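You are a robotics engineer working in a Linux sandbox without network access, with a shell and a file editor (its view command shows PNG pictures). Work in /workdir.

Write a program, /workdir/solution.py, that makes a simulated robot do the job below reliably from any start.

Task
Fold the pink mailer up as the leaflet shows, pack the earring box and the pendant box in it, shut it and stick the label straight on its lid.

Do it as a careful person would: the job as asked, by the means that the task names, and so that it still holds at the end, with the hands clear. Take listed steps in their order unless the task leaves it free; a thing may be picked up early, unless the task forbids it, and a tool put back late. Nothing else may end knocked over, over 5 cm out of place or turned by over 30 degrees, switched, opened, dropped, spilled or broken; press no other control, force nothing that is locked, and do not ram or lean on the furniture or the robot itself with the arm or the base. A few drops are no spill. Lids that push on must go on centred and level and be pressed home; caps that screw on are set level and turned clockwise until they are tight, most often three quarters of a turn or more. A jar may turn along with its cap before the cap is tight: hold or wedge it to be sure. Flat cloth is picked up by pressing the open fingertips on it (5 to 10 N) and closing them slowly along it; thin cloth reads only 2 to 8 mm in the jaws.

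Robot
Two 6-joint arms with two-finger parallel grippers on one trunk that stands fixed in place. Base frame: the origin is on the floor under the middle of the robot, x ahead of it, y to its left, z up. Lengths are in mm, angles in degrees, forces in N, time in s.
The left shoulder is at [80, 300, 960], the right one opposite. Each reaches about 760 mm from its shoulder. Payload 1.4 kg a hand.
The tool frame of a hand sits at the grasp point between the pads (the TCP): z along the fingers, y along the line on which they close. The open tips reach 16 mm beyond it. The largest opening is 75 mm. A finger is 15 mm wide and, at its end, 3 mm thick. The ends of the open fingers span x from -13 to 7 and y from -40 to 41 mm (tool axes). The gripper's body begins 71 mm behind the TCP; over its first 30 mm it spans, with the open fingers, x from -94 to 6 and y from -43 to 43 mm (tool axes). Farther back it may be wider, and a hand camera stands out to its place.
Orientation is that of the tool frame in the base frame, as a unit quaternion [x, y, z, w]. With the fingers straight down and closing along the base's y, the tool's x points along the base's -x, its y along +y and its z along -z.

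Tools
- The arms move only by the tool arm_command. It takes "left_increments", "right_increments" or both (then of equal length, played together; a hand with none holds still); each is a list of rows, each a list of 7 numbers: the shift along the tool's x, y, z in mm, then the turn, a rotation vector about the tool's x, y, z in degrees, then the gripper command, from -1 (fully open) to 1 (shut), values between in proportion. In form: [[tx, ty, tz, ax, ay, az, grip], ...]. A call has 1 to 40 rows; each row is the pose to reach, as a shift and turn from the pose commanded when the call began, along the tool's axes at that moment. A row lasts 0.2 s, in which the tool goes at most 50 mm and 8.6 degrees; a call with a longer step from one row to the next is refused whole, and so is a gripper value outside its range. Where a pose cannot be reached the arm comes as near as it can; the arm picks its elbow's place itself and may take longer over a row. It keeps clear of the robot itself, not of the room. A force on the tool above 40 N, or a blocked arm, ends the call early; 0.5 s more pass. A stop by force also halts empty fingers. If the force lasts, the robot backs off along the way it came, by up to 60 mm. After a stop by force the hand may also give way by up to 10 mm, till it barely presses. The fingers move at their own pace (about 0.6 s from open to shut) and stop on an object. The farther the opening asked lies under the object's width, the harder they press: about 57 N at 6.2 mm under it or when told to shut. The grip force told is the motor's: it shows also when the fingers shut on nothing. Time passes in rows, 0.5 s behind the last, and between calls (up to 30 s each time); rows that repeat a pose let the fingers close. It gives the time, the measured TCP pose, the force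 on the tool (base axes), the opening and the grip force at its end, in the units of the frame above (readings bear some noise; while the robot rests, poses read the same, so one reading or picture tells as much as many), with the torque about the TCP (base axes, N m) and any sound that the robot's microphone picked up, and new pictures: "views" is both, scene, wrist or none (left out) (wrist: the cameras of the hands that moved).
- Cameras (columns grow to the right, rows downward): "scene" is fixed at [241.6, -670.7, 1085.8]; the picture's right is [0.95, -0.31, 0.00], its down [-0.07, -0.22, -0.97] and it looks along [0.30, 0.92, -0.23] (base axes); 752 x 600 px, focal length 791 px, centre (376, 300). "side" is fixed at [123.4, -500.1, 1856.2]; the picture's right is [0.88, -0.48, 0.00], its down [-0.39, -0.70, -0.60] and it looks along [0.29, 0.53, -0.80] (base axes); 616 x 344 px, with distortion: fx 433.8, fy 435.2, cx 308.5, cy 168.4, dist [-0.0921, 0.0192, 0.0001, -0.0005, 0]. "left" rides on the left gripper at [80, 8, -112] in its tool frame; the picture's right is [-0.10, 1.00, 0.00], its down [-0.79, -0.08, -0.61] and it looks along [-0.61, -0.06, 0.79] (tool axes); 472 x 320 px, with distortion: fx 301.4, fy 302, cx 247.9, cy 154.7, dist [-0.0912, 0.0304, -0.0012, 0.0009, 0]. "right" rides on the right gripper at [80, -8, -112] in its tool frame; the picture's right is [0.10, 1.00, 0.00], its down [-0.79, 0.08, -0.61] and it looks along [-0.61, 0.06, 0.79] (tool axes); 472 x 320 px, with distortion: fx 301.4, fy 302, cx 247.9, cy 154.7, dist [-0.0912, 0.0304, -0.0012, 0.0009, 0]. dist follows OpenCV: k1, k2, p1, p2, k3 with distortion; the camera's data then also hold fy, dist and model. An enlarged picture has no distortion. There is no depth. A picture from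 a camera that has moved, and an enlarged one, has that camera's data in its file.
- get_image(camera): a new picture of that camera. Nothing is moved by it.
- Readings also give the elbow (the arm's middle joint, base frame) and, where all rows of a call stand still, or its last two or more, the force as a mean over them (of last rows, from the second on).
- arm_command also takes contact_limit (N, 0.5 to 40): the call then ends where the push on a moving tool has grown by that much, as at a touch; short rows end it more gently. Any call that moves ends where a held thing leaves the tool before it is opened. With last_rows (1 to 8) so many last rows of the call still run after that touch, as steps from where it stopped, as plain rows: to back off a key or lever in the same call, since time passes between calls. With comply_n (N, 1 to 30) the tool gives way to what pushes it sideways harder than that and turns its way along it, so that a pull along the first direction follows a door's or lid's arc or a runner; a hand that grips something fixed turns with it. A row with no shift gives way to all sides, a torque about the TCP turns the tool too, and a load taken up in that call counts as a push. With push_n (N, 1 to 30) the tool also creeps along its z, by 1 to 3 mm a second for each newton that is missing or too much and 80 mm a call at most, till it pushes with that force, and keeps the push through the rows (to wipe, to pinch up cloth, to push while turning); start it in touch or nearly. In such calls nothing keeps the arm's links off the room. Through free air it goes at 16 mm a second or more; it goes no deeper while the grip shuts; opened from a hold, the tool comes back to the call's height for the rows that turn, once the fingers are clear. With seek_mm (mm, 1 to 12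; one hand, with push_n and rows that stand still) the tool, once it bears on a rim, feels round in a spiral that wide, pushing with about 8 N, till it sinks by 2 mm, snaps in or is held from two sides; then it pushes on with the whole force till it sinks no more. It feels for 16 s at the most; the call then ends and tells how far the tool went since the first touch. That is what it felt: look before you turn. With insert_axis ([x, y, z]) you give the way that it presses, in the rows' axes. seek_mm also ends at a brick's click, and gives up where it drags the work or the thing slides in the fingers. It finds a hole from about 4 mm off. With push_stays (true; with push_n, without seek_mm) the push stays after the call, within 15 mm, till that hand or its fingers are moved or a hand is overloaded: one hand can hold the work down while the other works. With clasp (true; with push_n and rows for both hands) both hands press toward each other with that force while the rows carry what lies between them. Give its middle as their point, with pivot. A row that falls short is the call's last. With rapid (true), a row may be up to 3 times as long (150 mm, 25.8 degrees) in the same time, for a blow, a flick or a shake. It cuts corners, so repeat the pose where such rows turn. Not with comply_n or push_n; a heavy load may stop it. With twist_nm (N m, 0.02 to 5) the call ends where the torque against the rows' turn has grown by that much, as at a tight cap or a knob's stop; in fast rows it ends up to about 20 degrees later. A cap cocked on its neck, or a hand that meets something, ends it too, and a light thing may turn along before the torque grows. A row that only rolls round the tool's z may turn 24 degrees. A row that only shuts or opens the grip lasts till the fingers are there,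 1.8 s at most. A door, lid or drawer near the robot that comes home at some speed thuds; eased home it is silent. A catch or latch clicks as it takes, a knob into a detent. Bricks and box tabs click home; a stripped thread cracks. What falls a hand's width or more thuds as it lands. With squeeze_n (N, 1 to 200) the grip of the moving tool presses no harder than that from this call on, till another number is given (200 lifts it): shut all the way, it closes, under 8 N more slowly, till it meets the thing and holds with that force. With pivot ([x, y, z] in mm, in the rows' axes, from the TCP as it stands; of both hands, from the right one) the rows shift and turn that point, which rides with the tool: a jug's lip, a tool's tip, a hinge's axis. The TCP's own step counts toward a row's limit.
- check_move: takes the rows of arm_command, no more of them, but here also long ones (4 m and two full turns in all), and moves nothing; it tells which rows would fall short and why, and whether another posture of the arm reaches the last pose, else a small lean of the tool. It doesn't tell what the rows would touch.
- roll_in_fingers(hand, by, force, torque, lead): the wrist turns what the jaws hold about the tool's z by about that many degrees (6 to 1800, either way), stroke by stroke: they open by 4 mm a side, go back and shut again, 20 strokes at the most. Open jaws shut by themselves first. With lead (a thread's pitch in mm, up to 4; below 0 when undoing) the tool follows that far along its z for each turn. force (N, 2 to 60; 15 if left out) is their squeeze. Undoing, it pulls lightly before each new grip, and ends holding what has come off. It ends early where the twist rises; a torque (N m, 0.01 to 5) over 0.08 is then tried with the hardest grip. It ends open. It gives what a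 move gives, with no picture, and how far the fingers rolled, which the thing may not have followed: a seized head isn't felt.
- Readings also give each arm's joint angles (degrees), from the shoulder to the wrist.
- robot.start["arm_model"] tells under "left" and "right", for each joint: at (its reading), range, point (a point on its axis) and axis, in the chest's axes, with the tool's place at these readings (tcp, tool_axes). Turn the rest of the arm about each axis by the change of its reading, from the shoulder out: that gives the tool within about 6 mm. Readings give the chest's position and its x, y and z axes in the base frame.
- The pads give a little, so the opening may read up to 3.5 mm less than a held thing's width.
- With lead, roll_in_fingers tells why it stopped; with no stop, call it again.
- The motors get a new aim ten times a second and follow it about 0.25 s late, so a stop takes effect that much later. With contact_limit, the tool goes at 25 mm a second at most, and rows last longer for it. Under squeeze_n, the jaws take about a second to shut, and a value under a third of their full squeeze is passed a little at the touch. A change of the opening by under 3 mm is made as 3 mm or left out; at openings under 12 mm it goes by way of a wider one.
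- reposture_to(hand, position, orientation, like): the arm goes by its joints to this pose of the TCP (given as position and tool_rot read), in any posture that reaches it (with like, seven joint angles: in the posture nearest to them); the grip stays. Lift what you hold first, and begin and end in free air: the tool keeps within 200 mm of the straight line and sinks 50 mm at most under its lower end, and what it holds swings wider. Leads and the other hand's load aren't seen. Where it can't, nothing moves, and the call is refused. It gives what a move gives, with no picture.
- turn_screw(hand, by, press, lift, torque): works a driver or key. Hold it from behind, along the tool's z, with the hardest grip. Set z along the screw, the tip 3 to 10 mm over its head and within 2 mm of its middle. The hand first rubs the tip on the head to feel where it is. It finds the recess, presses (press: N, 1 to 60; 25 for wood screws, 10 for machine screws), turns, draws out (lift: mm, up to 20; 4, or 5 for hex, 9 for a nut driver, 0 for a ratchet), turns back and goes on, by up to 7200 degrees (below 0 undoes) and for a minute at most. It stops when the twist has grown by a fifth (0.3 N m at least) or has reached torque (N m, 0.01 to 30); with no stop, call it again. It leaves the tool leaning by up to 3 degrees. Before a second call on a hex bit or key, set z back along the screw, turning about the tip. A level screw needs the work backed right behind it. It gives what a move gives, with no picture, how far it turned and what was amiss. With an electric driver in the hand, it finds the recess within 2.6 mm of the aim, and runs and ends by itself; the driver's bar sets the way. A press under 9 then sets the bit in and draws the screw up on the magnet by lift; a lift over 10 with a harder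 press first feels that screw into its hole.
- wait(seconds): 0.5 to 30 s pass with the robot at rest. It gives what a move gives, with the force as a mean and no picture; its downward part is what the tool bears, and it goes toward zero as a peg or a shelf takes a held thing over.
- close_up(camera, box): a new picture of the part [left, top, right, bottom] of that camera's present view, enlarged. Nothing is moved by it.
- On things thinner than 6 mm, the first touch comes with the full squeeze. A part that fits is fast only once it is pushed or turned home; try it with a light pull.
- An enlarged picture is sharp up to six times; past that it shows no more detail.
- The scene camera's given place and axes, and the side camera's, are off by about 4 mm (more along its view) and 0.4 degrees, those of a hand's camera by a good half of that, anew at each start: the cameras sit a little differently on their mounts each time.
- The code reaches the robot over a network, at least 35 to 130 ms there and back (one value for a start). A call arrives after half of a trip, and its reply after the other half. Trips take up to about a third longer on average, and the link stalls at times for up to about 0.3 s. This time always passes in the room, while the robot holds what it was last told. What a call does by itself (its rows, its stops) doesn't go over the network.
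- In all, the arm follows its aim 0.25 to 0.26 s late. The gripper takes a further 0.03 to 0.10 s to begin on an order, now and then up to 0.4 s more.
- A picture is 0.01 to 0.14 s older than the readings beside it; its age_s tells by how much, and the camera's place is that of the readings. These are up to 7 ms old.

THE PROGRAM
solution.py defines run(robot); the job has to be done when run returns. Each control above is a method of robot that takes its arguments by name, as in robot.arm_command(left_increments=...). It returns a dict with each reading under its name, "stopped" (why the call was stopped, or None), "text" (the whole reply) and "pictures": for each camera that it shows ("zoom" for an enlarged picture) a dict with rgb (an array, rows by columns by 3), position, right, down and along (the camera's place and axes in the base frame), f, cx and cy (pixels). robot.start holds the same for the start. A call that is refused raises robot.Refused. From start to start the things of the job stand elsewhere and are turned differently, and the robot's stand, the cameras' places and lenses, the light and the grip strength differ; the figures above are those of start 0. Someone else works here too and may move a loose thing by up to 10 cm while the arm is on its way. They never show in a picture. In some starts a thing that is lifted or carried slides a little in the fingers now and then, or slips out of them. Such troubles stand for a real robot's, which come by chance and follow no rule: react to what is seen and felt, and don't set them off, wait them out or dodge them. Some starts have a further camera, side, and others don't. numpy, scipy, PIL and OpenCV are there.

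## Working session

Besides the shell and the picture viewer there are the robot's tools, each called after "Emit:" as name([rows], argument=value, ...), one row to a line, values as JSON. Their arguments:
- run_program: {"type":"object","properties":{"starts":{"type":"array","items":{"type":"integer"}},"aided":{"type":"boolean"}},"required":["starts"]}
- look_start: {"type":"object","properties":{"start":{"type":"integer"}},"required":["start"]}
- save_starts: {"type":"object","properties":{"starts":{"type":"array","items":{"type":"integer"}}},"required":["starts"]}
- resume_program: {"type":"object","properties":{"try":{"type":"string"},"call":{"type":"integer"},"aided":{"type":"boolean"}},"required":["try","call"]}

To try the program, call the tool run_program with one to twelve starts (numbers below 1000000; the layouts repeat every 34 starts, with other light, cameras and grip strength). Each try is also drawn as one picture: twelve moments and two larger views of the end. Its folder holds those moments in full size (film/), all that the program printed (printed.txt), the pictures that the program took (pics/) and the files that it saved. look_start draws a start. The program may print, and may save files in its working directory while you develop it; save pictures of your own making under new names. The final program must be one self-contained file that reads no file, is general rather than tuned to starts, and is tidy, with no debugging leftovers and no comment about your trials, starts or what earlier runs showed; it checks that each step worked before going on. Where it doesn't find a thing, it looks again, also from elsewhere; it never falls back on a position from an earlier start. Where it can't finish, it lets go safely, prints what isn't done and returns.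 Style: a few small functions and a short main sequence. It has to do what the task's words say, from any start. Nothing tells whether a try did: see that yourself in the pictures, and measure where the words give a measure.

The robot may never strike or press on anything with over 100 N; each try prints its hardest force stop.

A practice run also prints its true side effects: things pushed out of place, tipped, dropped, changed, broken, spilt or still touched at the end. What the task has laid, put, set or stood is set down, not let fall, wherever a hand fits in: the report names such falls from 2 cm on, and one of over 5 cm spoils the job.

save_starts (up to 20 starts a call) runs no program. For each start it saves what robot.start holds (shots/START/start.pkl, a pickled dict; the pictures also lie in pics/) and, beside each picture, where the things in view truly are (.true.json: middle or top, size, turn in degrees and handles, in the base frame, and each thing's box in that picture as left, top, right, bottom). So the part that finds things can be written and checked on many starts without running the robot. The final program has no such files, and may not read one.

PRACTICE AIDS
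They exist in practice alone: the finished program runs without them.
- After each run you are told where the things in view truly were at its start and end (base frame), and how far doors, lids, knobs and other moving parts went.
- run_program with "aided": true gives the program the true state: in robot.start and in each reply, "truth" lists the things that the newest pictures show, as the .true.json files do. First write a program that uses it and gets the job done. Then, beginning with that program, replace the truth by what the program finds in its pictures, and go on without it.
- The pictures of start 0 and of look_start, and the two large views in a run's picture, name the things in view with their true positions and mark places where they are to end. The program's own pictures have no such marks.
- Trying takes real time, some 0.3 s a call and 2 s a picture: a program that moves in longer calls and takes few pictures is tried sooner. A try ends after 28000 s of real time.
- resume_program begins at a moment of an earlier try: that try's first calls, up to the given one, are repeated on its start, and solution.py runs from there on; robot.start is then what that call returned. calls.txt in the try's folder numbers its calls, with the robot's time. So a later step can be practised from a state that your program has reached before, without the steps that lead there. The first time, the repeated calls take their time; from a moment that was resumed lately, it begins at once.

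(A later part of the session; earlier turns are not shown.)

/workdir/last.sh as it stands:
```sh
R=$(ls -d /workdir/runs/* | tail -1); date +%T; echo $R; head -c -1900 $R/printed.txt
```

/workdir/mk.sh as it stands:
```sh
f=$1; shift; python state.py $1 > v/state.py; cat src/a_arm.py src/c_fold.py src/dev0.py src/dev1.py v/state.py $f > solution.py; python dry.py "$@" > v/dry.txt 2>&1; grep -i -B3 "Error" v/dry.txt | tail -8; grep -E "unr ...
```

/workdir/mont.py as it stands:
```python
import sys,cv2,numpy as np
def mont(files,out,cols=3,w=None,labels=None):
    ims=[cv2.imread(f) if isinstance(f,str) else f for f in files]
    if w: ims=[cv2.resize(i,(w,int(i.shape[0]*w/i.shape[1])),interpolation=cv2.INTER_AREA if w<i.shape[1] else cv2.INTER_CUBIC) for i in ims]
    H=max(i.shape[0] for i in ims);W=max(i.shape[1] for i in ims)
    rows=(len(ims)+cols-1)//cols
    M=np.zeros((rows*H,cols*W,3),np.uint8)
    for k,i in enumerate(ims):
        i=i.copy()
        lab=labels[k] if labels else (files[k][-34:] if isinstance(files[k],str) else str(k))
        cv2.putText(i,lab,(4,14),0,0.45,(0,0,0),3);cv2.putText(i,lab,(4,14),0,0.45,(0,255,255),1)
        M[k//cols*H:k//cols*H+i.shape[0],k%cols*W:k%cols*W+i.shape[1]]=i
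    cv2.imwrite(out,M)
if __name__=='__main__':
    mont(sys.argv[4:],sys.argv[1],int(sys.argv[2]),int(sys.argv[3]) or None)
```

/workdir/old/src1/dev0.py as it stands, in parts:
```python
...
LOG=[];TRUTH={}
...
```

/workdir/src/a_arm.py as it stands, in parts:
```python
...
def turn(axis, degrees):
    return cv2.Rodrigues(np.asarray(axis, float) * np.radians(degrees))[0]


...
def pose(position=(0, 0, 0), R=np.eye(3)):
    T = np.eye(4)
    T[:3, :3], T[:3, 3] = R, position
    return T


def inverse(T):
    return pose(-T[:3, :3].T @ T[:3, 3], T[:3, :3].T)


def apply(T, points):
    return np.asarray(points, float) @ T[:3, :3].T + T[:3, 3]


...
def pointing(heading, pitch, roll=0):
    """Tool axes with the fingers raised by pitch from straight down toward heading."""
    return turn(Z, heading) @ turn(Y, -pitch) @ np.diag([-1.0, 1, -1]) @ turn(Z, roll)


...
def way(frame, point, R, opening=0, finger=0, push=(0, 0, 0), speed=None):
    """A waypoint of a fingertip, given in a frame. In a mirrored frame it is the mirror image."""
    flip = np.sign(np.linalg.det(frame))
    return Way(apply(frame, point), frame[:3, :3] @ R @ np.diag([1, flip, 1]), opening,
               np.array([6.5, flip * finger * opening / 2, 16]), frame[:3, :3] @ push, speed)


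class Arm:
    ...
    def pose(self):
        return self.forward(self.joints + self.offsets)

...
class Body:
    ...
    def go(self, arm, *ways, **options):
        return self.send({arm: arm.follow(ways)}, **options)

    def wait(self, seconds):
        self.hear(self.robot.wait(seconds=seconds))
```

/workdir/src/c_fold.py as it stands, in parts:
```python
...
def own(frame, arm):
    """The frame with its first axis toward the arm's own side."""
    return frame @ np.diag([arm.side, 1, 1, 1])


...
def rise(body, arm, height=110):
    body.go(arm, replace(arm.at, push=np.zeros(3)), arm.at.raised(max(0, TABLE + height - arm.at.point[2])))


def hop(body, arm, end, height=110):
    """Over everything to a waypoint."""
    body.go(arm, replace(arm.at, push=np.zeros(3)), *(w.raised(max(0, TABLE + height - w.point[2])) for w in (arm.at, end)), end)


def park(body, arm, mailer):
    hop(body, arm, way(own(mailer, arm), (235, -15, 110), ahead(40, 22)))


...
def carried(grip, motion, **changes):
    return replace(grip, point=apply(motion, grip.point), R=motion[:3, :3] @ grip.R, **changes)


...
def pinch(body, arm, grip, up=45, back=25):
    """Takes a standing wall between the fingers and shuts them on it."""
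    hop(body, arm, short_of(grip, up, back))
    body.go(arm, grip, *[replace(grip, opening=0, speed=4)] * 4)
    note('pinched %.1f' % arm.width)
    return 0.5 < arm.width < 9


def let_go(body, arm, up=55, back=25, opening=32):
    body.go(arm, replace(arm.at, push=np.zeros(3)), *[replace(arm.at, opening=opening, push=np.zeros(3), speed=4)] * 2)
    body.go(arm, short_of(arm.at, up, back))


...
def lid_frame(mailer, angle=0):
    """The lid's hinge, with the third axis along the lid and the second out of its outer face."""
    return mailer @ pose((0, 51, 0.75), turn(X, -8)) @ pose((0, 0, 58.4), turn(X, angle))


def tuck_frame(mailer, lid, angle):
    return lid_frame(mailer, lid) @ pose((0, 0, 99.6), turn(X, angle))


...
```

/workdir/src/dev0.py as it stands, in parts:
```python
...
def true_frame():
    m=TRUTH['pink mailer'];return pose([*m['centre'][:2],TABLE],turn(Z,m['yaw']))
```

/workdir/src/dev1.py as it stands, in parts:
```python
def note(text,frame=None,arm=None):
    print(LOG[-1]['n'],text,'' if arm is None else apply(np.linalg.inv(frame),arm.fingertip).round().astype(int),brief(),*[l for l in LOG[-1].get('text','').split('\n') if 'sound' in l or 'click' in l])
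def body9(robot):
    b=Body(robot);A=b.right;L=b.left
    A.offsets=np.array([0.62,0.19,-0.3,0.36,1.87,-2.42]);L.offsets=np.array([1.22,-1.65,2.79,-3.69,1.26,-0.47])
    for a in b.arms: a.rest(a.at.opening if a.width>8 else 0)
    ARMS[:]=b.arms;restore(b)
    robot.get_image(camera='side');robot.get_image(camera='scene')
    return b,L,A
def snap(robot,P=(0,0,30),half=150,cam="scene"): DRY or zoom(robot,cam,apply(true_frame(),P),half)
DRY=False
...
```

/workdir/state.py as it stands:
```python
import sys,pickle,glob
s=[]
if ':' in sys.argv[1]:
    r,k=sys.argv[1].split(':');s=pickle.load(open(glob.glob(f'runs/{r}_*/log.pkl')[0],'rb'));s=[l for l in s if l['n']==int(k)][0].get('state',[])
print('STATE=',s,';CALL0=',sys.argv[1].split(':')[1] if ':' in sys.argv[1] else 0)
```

View /workdir/v/a.jpg

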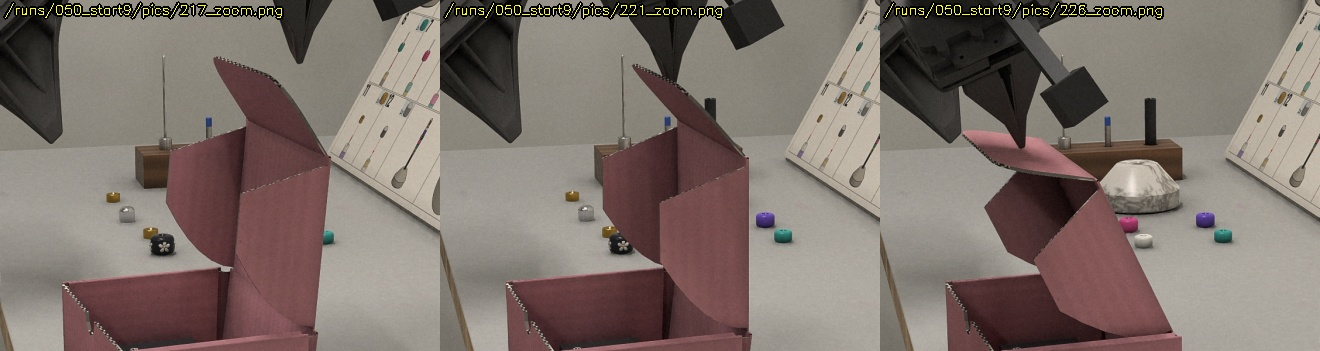

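```bash
cd /workdir && cat > e12.py <<'E'
def main(robot):
    b,L,A=body9(robot);S=lambda a:own(true_frame(),a);M=true_frame
    pinch(b,L,way(S(L),(35,-51,42),pointing(180,42),34))
    f=S(A)
    def at(lid, angle, opening=0, **more):
        return way(tuck_frame(f, lid, angle), (48, 0, 24), pointing(180, 72), opening, **more)
    pinch(b, A, at(3, 0, 60), 5, 60)
    b.go(A, *(at(-a / 5, a, speed=4) for a in range(20, 101, 16)));note('bent')
    b.go(A, at(0, 65), at(10, 48),at(35,45,speed=4));note('fwd');b.go(A,at(12,47))
    let_go(b, A, 0, 45);let_go(b,L);park(b,L,M());note('free')
    def on_tuck(lid, angle, B=91,speed=5):
        T=pose((0,51,.75),turn(X,B-90))@pose((0,0,58.4),turn(X,lid+90-B))@pose((0,0,99.6),turn(X,angle))
        return way(S(A), apply(T,(0,2,42)), turn(X, 12 + lid * 0.2) @ pointing(180, 40), speed=speed)
    def n(t):
        if DRY: return
        T=S(A)@pose((0,51,.75),turn(X,TRUTH['back wall']['now']-90))@pose((0,0,58.4),turn(X,TRUTH['lid']['now']))@pose((0,0,99.6),turn(X,TRUTH['tuck flap']['now']))
        note(str(t),T,A)
    hop(b,A,on_tuck(0,30,83,None),215);n('hop')
    for s in((5,50,83),(20,54,87),(35,58,91),(48,62,91)):
        b.go(A,on_tuck(*s));n(s)
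    R = turn(X, -15) @ pointing(180, 45)
    hop(b, L, way(S(L), (130, 85, 30), R))
    b.go(L, way(S(L), (0, 80, 28), R), way(S(L), (0, 57, 28), R, speed=4));n('braced')
    for s in((52,75,90),(53,88,86),(54,102,83),(60,103,83),(67,103,83)):
        b.go(A,on_tuck(*s));n(s)
    snap(robot);frame=S(A)
    def on_lid(angle, above, **more):
        return way(frame, apply(lid_frame(np.eye(4), angle), (0, above, 85)), turn(X, 15) @ pointing(180, 40), **more)
    b.go(A, replace(A.at, point=apply(frame, (0, -60, 70)),speed=3), replace(A.at, point=apply(frame, (0, -60, 125))), on_lid(66, 14));note('off')
    b.go(A, on_lid(74, 1, speed=4), on_lid(85, 1, speed=4, push=-2 * Z), on_lid(98, 1, speed=4, push=-6 * Z));note('shut')
    rise(b,A);note('left');b.go(L, way(S(L), (0, 85, 28), R),way(S(L), (130, 85, 100), R));note('unbraced')
    park(b,A,M());robot.get_image(camera='side');note('end');b.wait(20);robot.get_image(camera='side');snap(robot);note('end')
E
sh mk.sh e12.py 048:158
```

```text
unreachable right [370. -54. 895.] [ 19.  28. 160. -86.  31. -82.] 10
TIGHT r:main507 joint 2
TIGHT l:main508/park/hop platCmd 23
```

```bash
cd /workdir && sed -i 's/at(35,45,speed=4)/at(28,45,speed=4)/; s/at(12,47)/at(9,47)/' e12.py; sh mk.sh e12.py 048:158
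```

```text
TIGHT l:main508/park/hop platCmd 23
```

Emit:
resume_program(try="048_start9", call=158, aided=true)

```text
start 9: the program ran to its end; ended at 591 s after 36 calls; force stops 0; side effects: none; picture: runs/051_start9/film.png
truly, at the start (base frame, mm): pink mailer middle [398.0, 17.0, 741.0], turned -76.0 degrees; earring box middle [448.0, 272.0, 749.0], turned 8.0 degrees; pink mailer inside top [402.0, 18.0, 742.0], turned -76.0 degrees; pendant box middle [369.0, 354.0, 749.0], turned 118.0 degrees; label middle [578.0, -217.0, 802.0], turned -81.0 degrees; black clay slug middle [435.0, -420.0, 747.0], turned -90.0 degrees; white clay slug middle [435.0, -485.0, 747.0], turned -90.0 degrees; pink mailer left inner wall middle [355.0, 183.0, 741.0], turned to -0.0 degrees (shut 90.0, open 0.0); pink mailer left front ear middle [297.0, 95.0, 741.0], turned to -0.0 degrees (shut 90.0, open 0.0); pink mailer left wall top middle [363.0, 154.0, 741.0], turned to -0.0 degrees (shut 90.0, open 0.0); pink mailer left outer wall middle [370.0, 124.0, 741.0], turned to -0.0 degrees (shut 90.0, open 0.0); purple clay slug middle [505.0, -425.0, 747.0], turned -90.0 degrees; pink clay slug middle [505.0, -490.0, 747.0], turned -90.0 degrees; pink mailer left back ear middle [449.0, 134.0, 741.0], turned to 0.0 degrees (shut 90.0, open 0.0); pink mailer front wall middle [321.0, -3.0, 741.0], turned to 0.0 degrees (shut 90.0, open 0.0); daisy clay bead middle [435.0, 370.0, 748.0], turned -90.0 degrees
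truly, at the end (base frame, mm): pink mailer middle [354.0, -50.0, 741.0], turned -89.0 degrees; earring box middle [357.0, -7.0, 751.0], turned -90.0 degrees; pink mailer inside top [358.0, -50.0, 742.0], turned -89.0 degrees; pendant box middle [354.0, -65.0, 751.0], turned 90.0 degrees; label middle [578.0, -217.0, 802.0], turned -81.0 degrees; pink mailer left lid wing middle [396.0, 23.0, 851.0], turned to 91.8 degrees (shut 90.0, open 0.0); pink mailer left back ear middle [386.0, 29.0, 771.0], turned to 89.8 degrees (shut 90.0, open 0.0); pink mailer left wall top middle [353.0, 29.0, 799.0], turned to 82.6 degrees (shut 90.0, open 0.0); pink mailer left outer wall middle [353.0, 31.0, 770.0], turned to 89.5 degrees (shut 90.0, open 0.0); pink mailer left inner wall middle [353.0, 26.0, 771.0], turned to 96.6 degrees (shut 90.0, open 0.0); pink mailer lid middle [418.0, -49.0, 848.0], turned to 1.5 degrees (shut 90.0, open 0.0); pink mailer left front ear middle [323.0, 29.0, 769.0], turned to 89.4 degrees (shut 90.0, open 0.0); pink mailer tuck flap middle [406.0, -49.0, 917.0], turned to 47.6 degrees (shut 90.0, open 0.0); pink mailer back wall middle [409.0, -49.0, 770.0], turned to 82.6 degrees (shut 90.0, open 0.0); pink mailer right wall top middle [356.0, -128.0, 799.0], turned to 80.9 degrees (shut 90.0, open 0.0); pink mailer right lid wing middle [398.0, -121.0, 851.0], turned to 90.8 degrees (shut 90.0, open 0.0)
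truly, parts that move: pink mailer left inner wall turns from 90 (shut) to 0 (open) degrees: -0 at the start, -0 to 96.9 on the way, 96.6 at the end; pink mailer left front ear turns from 90 (shut) to 0 (open) degrees: -0 at the start, -0 to 89.4 on the way, 89.4 at the end; pink mailer left wall top turns from 90 (shut) to 0 (open) degrees: -0 at the start, -0 to 82.6 on the way, 82.6 at the end; pink mailer left outer wall turns from 90 (shut) to 0 (open) degrees: -0 at the start, -0 to 89.6 on the way, 89.5 at the end; pink mailer left back ear turns from 90 (shut) to 0 (open) degrees: 0 at the start, 0 to 89.9 on the way, 89.8 at the end; pink mailer front wall turns from 90 (shut) to 0 (open) degrees: 0 at the start, 0 to 91.3 on the way, 87.5 at the end; pink mailer left lid wing turns from 90 (shut) to 0 (open) degrees: 0.3 at the start, 0.3 to 172 on the way, 91.8 at the end; pink mailer right lid wing turns from 90 (shut) to 0 (open) degrees: 0.1 at the start, 0.1 to 172.1 on the way, 90.8 at the end
162 pinched 1.4  M377,-5,741,-83,0 F90 B83 rFE89 lBE90 lO90 lT82 lI97 rT82 lW92 rW91
164 pinched 1.1  Tk2
165 bent  M379,-4,741,-82,0 F89 B82 Lid-16 Tk96 rT81
166 fwd  M377,-5,743,-84,2 F91 B91 Lid8 Tk56
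172 free  M378,-5,741,-83,0 Tk48 rFE90 rBE90 rO90 rI98
173 hop [-1  3 51] B83
174 (5, 50, 83) [ 0  2 48] F90 Lid7 Tk56
175 (20, 54, 87) [ -2 -61  69] B82 Tk48 lT83
176 (35, 58, 91) [   0 -104   66] 
177 (48, 62, 91) [   0 -134   55] 
179 braced [ -36 -112   42] M356,-49,741,-90,0 Lid2
180 (52, 75, 90) [  -3 -137   44] 
181 (53, 88, 86) [  -1 -139   28] M356,-50,741,-90,0
182 (54, 102, 83) [   0 -135   15] 
183 (60, 103, 83) [   0 -142    8] B83
184 (67, 103, 83) [   1 -152   -1] 
186 off  
187 shut  M355,-50,741,-90,0 F88 rFE89
188 left  
189 unbraced  M354,-50,741,-89,0
191 end  lFE89
194 end
```

```bash
cd /workdir && . ./last.sh >/dev/null; python mont.py v/a.jpg 2 600 $(ls $R/pics/*zoom.png | tail -2)
```

```text
(no output)
```

View /workdir/v/a.jpg

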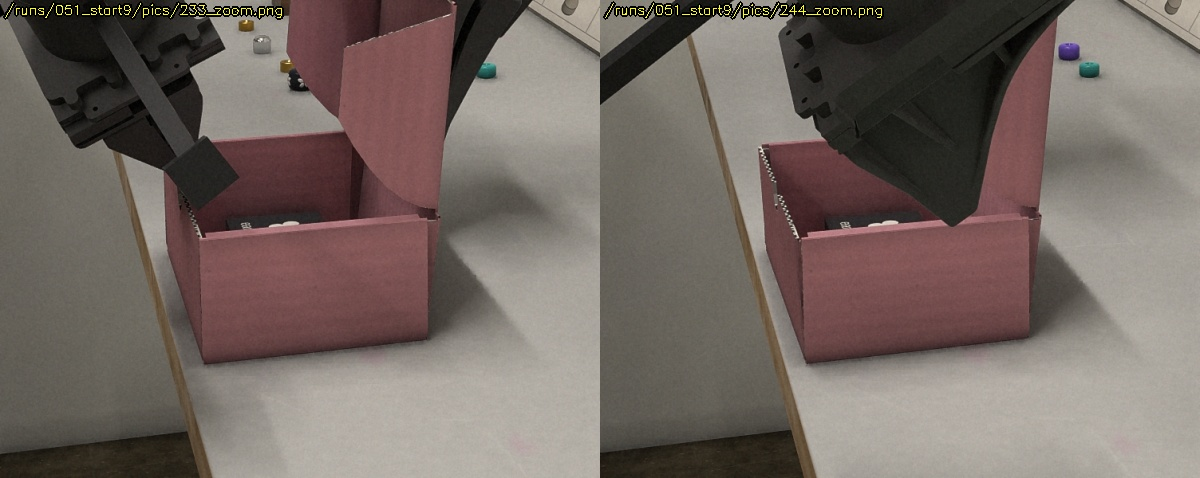

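```bash
cd /workdir && cat > e12.py <<'E'
def main(robot):
    b,L,A=body9(robot);S=lambda a:own(true_frame(),a);M=true_frame
    def n(t,arm):
        if DRY: return
        robot.get_image(camera='side');l=LOG[-1];l['truth']=list(TRUTH.values())
        T=S(arm)@pose((0,51,.75),turn(X,TRUTH['back wall']['now']-90))@pose((0,0,58.4),turn(X,TRUTH['lid']['now']))@pose((0,0,99.6),turn(X,TRUTH['tuck flap']['now']))
        note(str(t),T,arm)
    fa,fl=S(A),S(L)
    park(b,L,M())
    g=A.at;H=lid_frame(fa,8)
    def tilted(a,F): return carried(g,H@pose((0,-min(a/4,8),0),turn(X,a))@inverse(H),push=-F*Z,speed=4)
    b.go(A,*(tilted(a,3) for a in(0,12,24,36,48)));n('tilted',A);b.wait(3)
    b.go(A,tilted(33,2),tilted(17,0));let_go(b,A,5,85);park(b,A,M());n('free',A)
    fa,fl=S(A),S(L)
    def at(v,z,lean,**k): return way(fl,(0,v,z),turn(X,lean)@pointing(180,45),**{'speed':4,**k})
    hop(b,L,way(fl,(110,65,150),turn(X,-5)@pointing(180,55)));b.go(L,way(fl,(0,55,148),turn(X,-5)@pointing(180,55)))
    for s in((36,142,-5),(18,128,0),(2,110,5),(-6,88,10),(-8,62,15)):
        b.go(L,at(*s));n(s,L)
    R=turn(X,-8)@pointing(180,45)
    hop(b,A,way(fa,(130,85,80),R));b.go(A,way(fa,(0,85,45),R),way(fa,(0,64,43),R,speed=4));n('braced',L)
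    b.go(L,at(-8,100,15,speed=6),at(-8,160,15,speed=6),at(-30,185,15,speed=None));n('up',L)
    for s in((-45,160,15),(-68,128,15),(-82,95,18),(-88,60,20),(-80,38,28),(-66,30,35),(-60,45,35),(-54,65,35),(-46,86,35),(-37,87,35),(-41,72,35),(-43,60,35)):
        b.go(L,at(*s));n(s,L)
        if s[1] in(30,87): snap(robot)
    b.go(L,at(-52,68,35),at(-58,85,30),at(-52,125,20,speed=None),at(-20,120,15,speed=None));n('off',L)
    b.go(L,at(-24,90,15),at(-28,59,15,push=-6*Z));n('shut',L)
    rise(b,L);n('left',L);b.go(A,way(fa,(0,85,45),R),way(fa,(130,85,100),R));park(b,A,M());park(b,L,M());n('end',L);b.wait(20);n('end',L);snap(robot)
E
sh mk.sh e12.py 048:155
```

```text
TIGHT l:main525/park/hop platCmd 21
```

```bash
cd /workdir && ls && cat src/a_arm.py
```

```text
cal0.py
cal1.py
cal2.py
dry.py
e10.py
e11.py
e12.py
e8.py
e9.py
geo.py
geo0.py
hand.py
last.sh
lay.py
lg.py
mk.sh
mont.py
old
ov.py
pics
rect.py
runs
shape.py
shots
solution.py
src
start0
state.py
summ.py
tips.py
v
from dataclasses import dataclass, field, replace

import cv2
import numpy as np
from scipy import ndimage
from scipy.optimize import least_squares
from scipy.spatial.transform import Rotation

HANDS = ('left', 'right')
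TABLE = 740.0
X, Y, Z = np.eye(3)
JOINTS = [0, 1, 3, 4, 5, 6]
STIFFNESS = np.array([80, 80, 80, 10, 10, 10.0])
FRICTION_LAG = np.array([0.25, 1.1, 0.75, 0.9, 0.7, 0.75])
STRAIGHT_ELBOW = 33
SAG = np.array([0, 0.2, 0.25, 0, 0, 0])


def unit(v):
    v = np.asarray(v, float)
    return v / np.linalg.norm(v, axis=-1, keepdims=True)


def turn(axis, degrees):
    return cv2.Rodrigues(np.asarray(axis, float) * np.radians(degrees))[0]


def turn_of(R):
    return Rotation.from_matrix(R[:3, :3]).as_rotvec(degrees=True)


def pose(position=(0, 0, 0), R=np.eye(3)):
    T = np.eye(4)
    T[:3, :3], T[:3, 3] = R, position
    return T


def inverse(T):
    return pose(-T[:3, :3].T @ T[:3, 3], T[:3, :3].T)


def apply(T, points):
    return np.asarray(points, float) @ T[:3, :3].T + T[:3, 3]


def shifted(T, shift):
    return pose(T[:3, 3] + shift, T[:3, :3])


def between(A, B, t):
    return pose(A[:3, 3] * (1 - t) + B[:3, 3] * t, A[:3, :3] @ turn(turn_of(inverse(A) @ B), t))


def apart(A, B):
    return np.linalg.norm(A[:3, 3] - B[:3, 3]), np.linalg.norm(turn_of(inverse(A) @ B))


def pointing(heading, pitch, roll=0):
    """Tool axes with the fingers raised by pitch from straight down toward heading."""
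    return turn(Z, heading) @ turn(Y, -pitch) @ np.diag([-1.0, 1, -1]) @ turn(Z, roll)


@dataclass
class Way:
    """A waypoint: the point tip of the tool lies at point and pushes with push. speed is in mm a row, None for brisk."""
    point: np.ndarray
    R: np.ndarray
    opening: float
    tip: np.ndarray
    push: np.ndarray = field(default_factory=lambda: np.zeros(3))
    speed: float = None

    @property
    def tool(self):
        return pose(self.point - self.R @ self.tip, self.R)

    def raised(self, height):
        return replace(self, point=self.point + Z * height, push=np.zeros(3), speed=None)

    def toward(self, end):
        """The rows from here to end."""
        length = np.linalg.norm(end.point - apply(self.tool, end.tip))
        size = max(length, 0.5 * abs(end.opening - self.opening))
        rotation = turn_of(self.R.T @ end.R)
        least = max(np.linalg.norm(rotation) / 4.5, np.linalg.norm(end.push - self.push) / 2.5)
        if end.speed:
            shares = np.linspace(0, 1, int(max(size / end.speed, least)) + 2)[1:]
        else:
            shares = 0.5 - 0.5 * np.cos(np.linspace(0, np.pi, int(max(0.9 * np.sqrt(size), size / 23, least)) + 2)[1:])
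        return [Way(self.point + t * (end.point - self.point), self.R @ turn(rotation, t),
                    self.opening + t * (end.opening - self.opening), self.tip + t * (end.tip - self.tip),
                    self.push + t * (end.push - self.push)) for t in shares]


def way(frame, point, R, opening=0, finger=0, push=(0, 0, 0), speed=None):
    """A waypoint of a fingertip, given in a frame. In a mirrored frame it is the mirror image."""
    flip = np.sign(np.linalg.det(frame))
    return Way(apply(frame, point), frame[:3, :3] @ R @ np.diag([1, flip, 1]), opening,
               np.array([6.5, flip * finger * opening / 2, 16]), frame[:3, :3] @ push, speed)


class Arm:
    """One arm's kinematics. Its true joint angles are those that it reads plus offsets."""

    def __init__(self, name, start):
        model, chest = start['arm_model'][name], np.array(start['chest position'])
        self.name = name
        self.side = 1 if name == 'right' else -1
        self.zero = np.array(model['at'])[JOINTS]
        self.points = np.array(model['point'])[JOINTS] + chest
        self.axes = unit(np.array(model['axis'])[JOINTS])
        self.low, self.high = np.array(model['range'])[JOINTS].T
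        self.low[2] = STRAIGHT_ELBOW
        self.tool = pose(np.array(model['tcp']) + chest, Rotation.from_matrix(np.transpose(model['tool_axes'])).as_matrix())
        self.offsets = np.zeros(6)
        self.read(start)
        self.rest(min(75.0, self.width))

    def read(self, reply):
        self.joints = np.array(reply[self.name + '_joint angles'])[JOINTS]
        self.width = reply[self.name + '_width']
        self.force = np.array(reply[self.name + '_wrist_force'])

    def rest(self, opening):
        self.aim, self.trend = self.joints.copy(), np.zeros(6)
        self.goal = self.joints + self.offsets
        self.at = Way(self.pose[:3, 3], self.pose[:3, :3], opening, np.zeros(3))

    @property
    def pose(self):
        return self.forward(self.joints + self.offsets)

    @property
    def fingertip(self):
        return apply(self.pose, self.at.tip)

    def chain(self, joints):
        R, t, points, axes = np.eye(3), np.zeros(3), np.empty((6, 3)), np.empty((6, 3))
        for i, angle in enumerate(joints - self.zero):
            points[i], axes[i] = R @ self.points[i] + t, R @ self.axes[i]
            R = R @ turn(self.axes[i], angle)
            t = points[i] - R @ self.points[i]
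        return pose(t, R) @ self.tool, points, axes

    def forward(self, joints):
        return self.chain(joints)[0]

    def solve(self, target, joints):
        """The true joint angles for a tool pose, starting from joints, and by how much they miss it."""
        for _ in range(30):
            T, points, axes = self.chain(joints)
            error = np.r_[target[:3, 3] - T[:3, 3], 3 * turn_of(target[:3, :3] @ T[:3, :3].T)]
            if error @ error < 0.005:
                break
            J = np.hstack([np.radians(np.cross(axes, T[:3, 3] - points)), 3 * axes])
            step = np.linalg.solve(J @ J.T + 0.02 * np.eye(6), J @ error)
            joints = np.clip(joints + step * min(1, 25 / abs(step).max()), self.low + self.offsets + 2, self.high + self.offsets - 2)
        return joints, np.linalg.norm(error)

    def aim_for(self, joints, row):
        """The joint command that takes the soft, sticky arm to the true angles joints with the row's push."""
        self.trend = np.clip(self.trend + (joints - self.goal) / 0.1, -1, 1)
        self.goal, self.at = joints, row
        T, points, axes = self.chain(joints)
        give = np.degrees(np.cross(axes, apply(T, row.tip) - points) @ row.push / 1000 / STIFFNESS)
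        give /= max(1, *np.divide(apart(T, self.forward(joints + give)), (70, 13)))
        return np.r_[joints - self.offsets + FRICTION_LAG * self.trend - SAG + give, row.opening]

    def follow(self, ways):
        aims = []
        for end in ways:
            for row in self.at.toward(end):
                joints, miss = self.solve(row.tool, self.goal)
                aims.append(self.aim_for(joints, row))
            if miss > 3:
                unreachable(self, end, joints, miss)
        return aims


class Body:
    def __init__(self, robot):
        self.robot = robot
        self.left, self.right = self.arms = [Arm(hand, robot.start) for hand in HANDS]

    def hear(self, reply):
        for arm in self.arms:
            arm.read(reply)
        self.reply = reply

    def send(self, aims, **options):
        """Plays rows of joint commands and openings, by arm. False if the robot stopped short."""
        rows = {arm: [np.r_[arm.aim, aims[arm][0][6]]] for arm in aims}
        for k in range(max(map(len, aims.values()))):
            ends = {arm: (rows[arm][-1], aim[min(k, len(aim) - 1)]) for arm, aim in aims.items()}
            size = max(max(np.divide(apart(arm.forward(a[:6]), arm.forward(b[:6])), (44, 7.6))) for arm, (a, b) in ends.items())
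            for arm in aims:
                rows[arm] += list(np.linspace(*ends[arm], int(size) + 2)[1:])
        for first in range(1, max(map(len, rows.values())), 40):
            call = {}
            for arm in aims:
                part, back = rows[arm][first:first + 40], inverse(arm.forward(arm.aim))
                steps = [(back @ arm.forward(row[:6]), np.clip(1 - row[6] / 37.5, -1, 1)) for row in part]
                call[arm.name + '_increments'] = [np.r_[T[:3, 3], turn_of(T), grip].tolist() for T, grip in steps]
                arm.aim = part[-1][:6]
            self.hear(self.robot.arm_command(**call, **options))
            if self.reply['stopped']:
                for arm in self.arms:
                    arm.rest(arm.at.opening)
                return False
        return True

    def go(self, arm, *ways, **options):
        return self.send({arm: arm.follow(ways)}, **options)

    def wait(self, seconds):
        self.hear(self.robot.wait(seconds=seconds))
```

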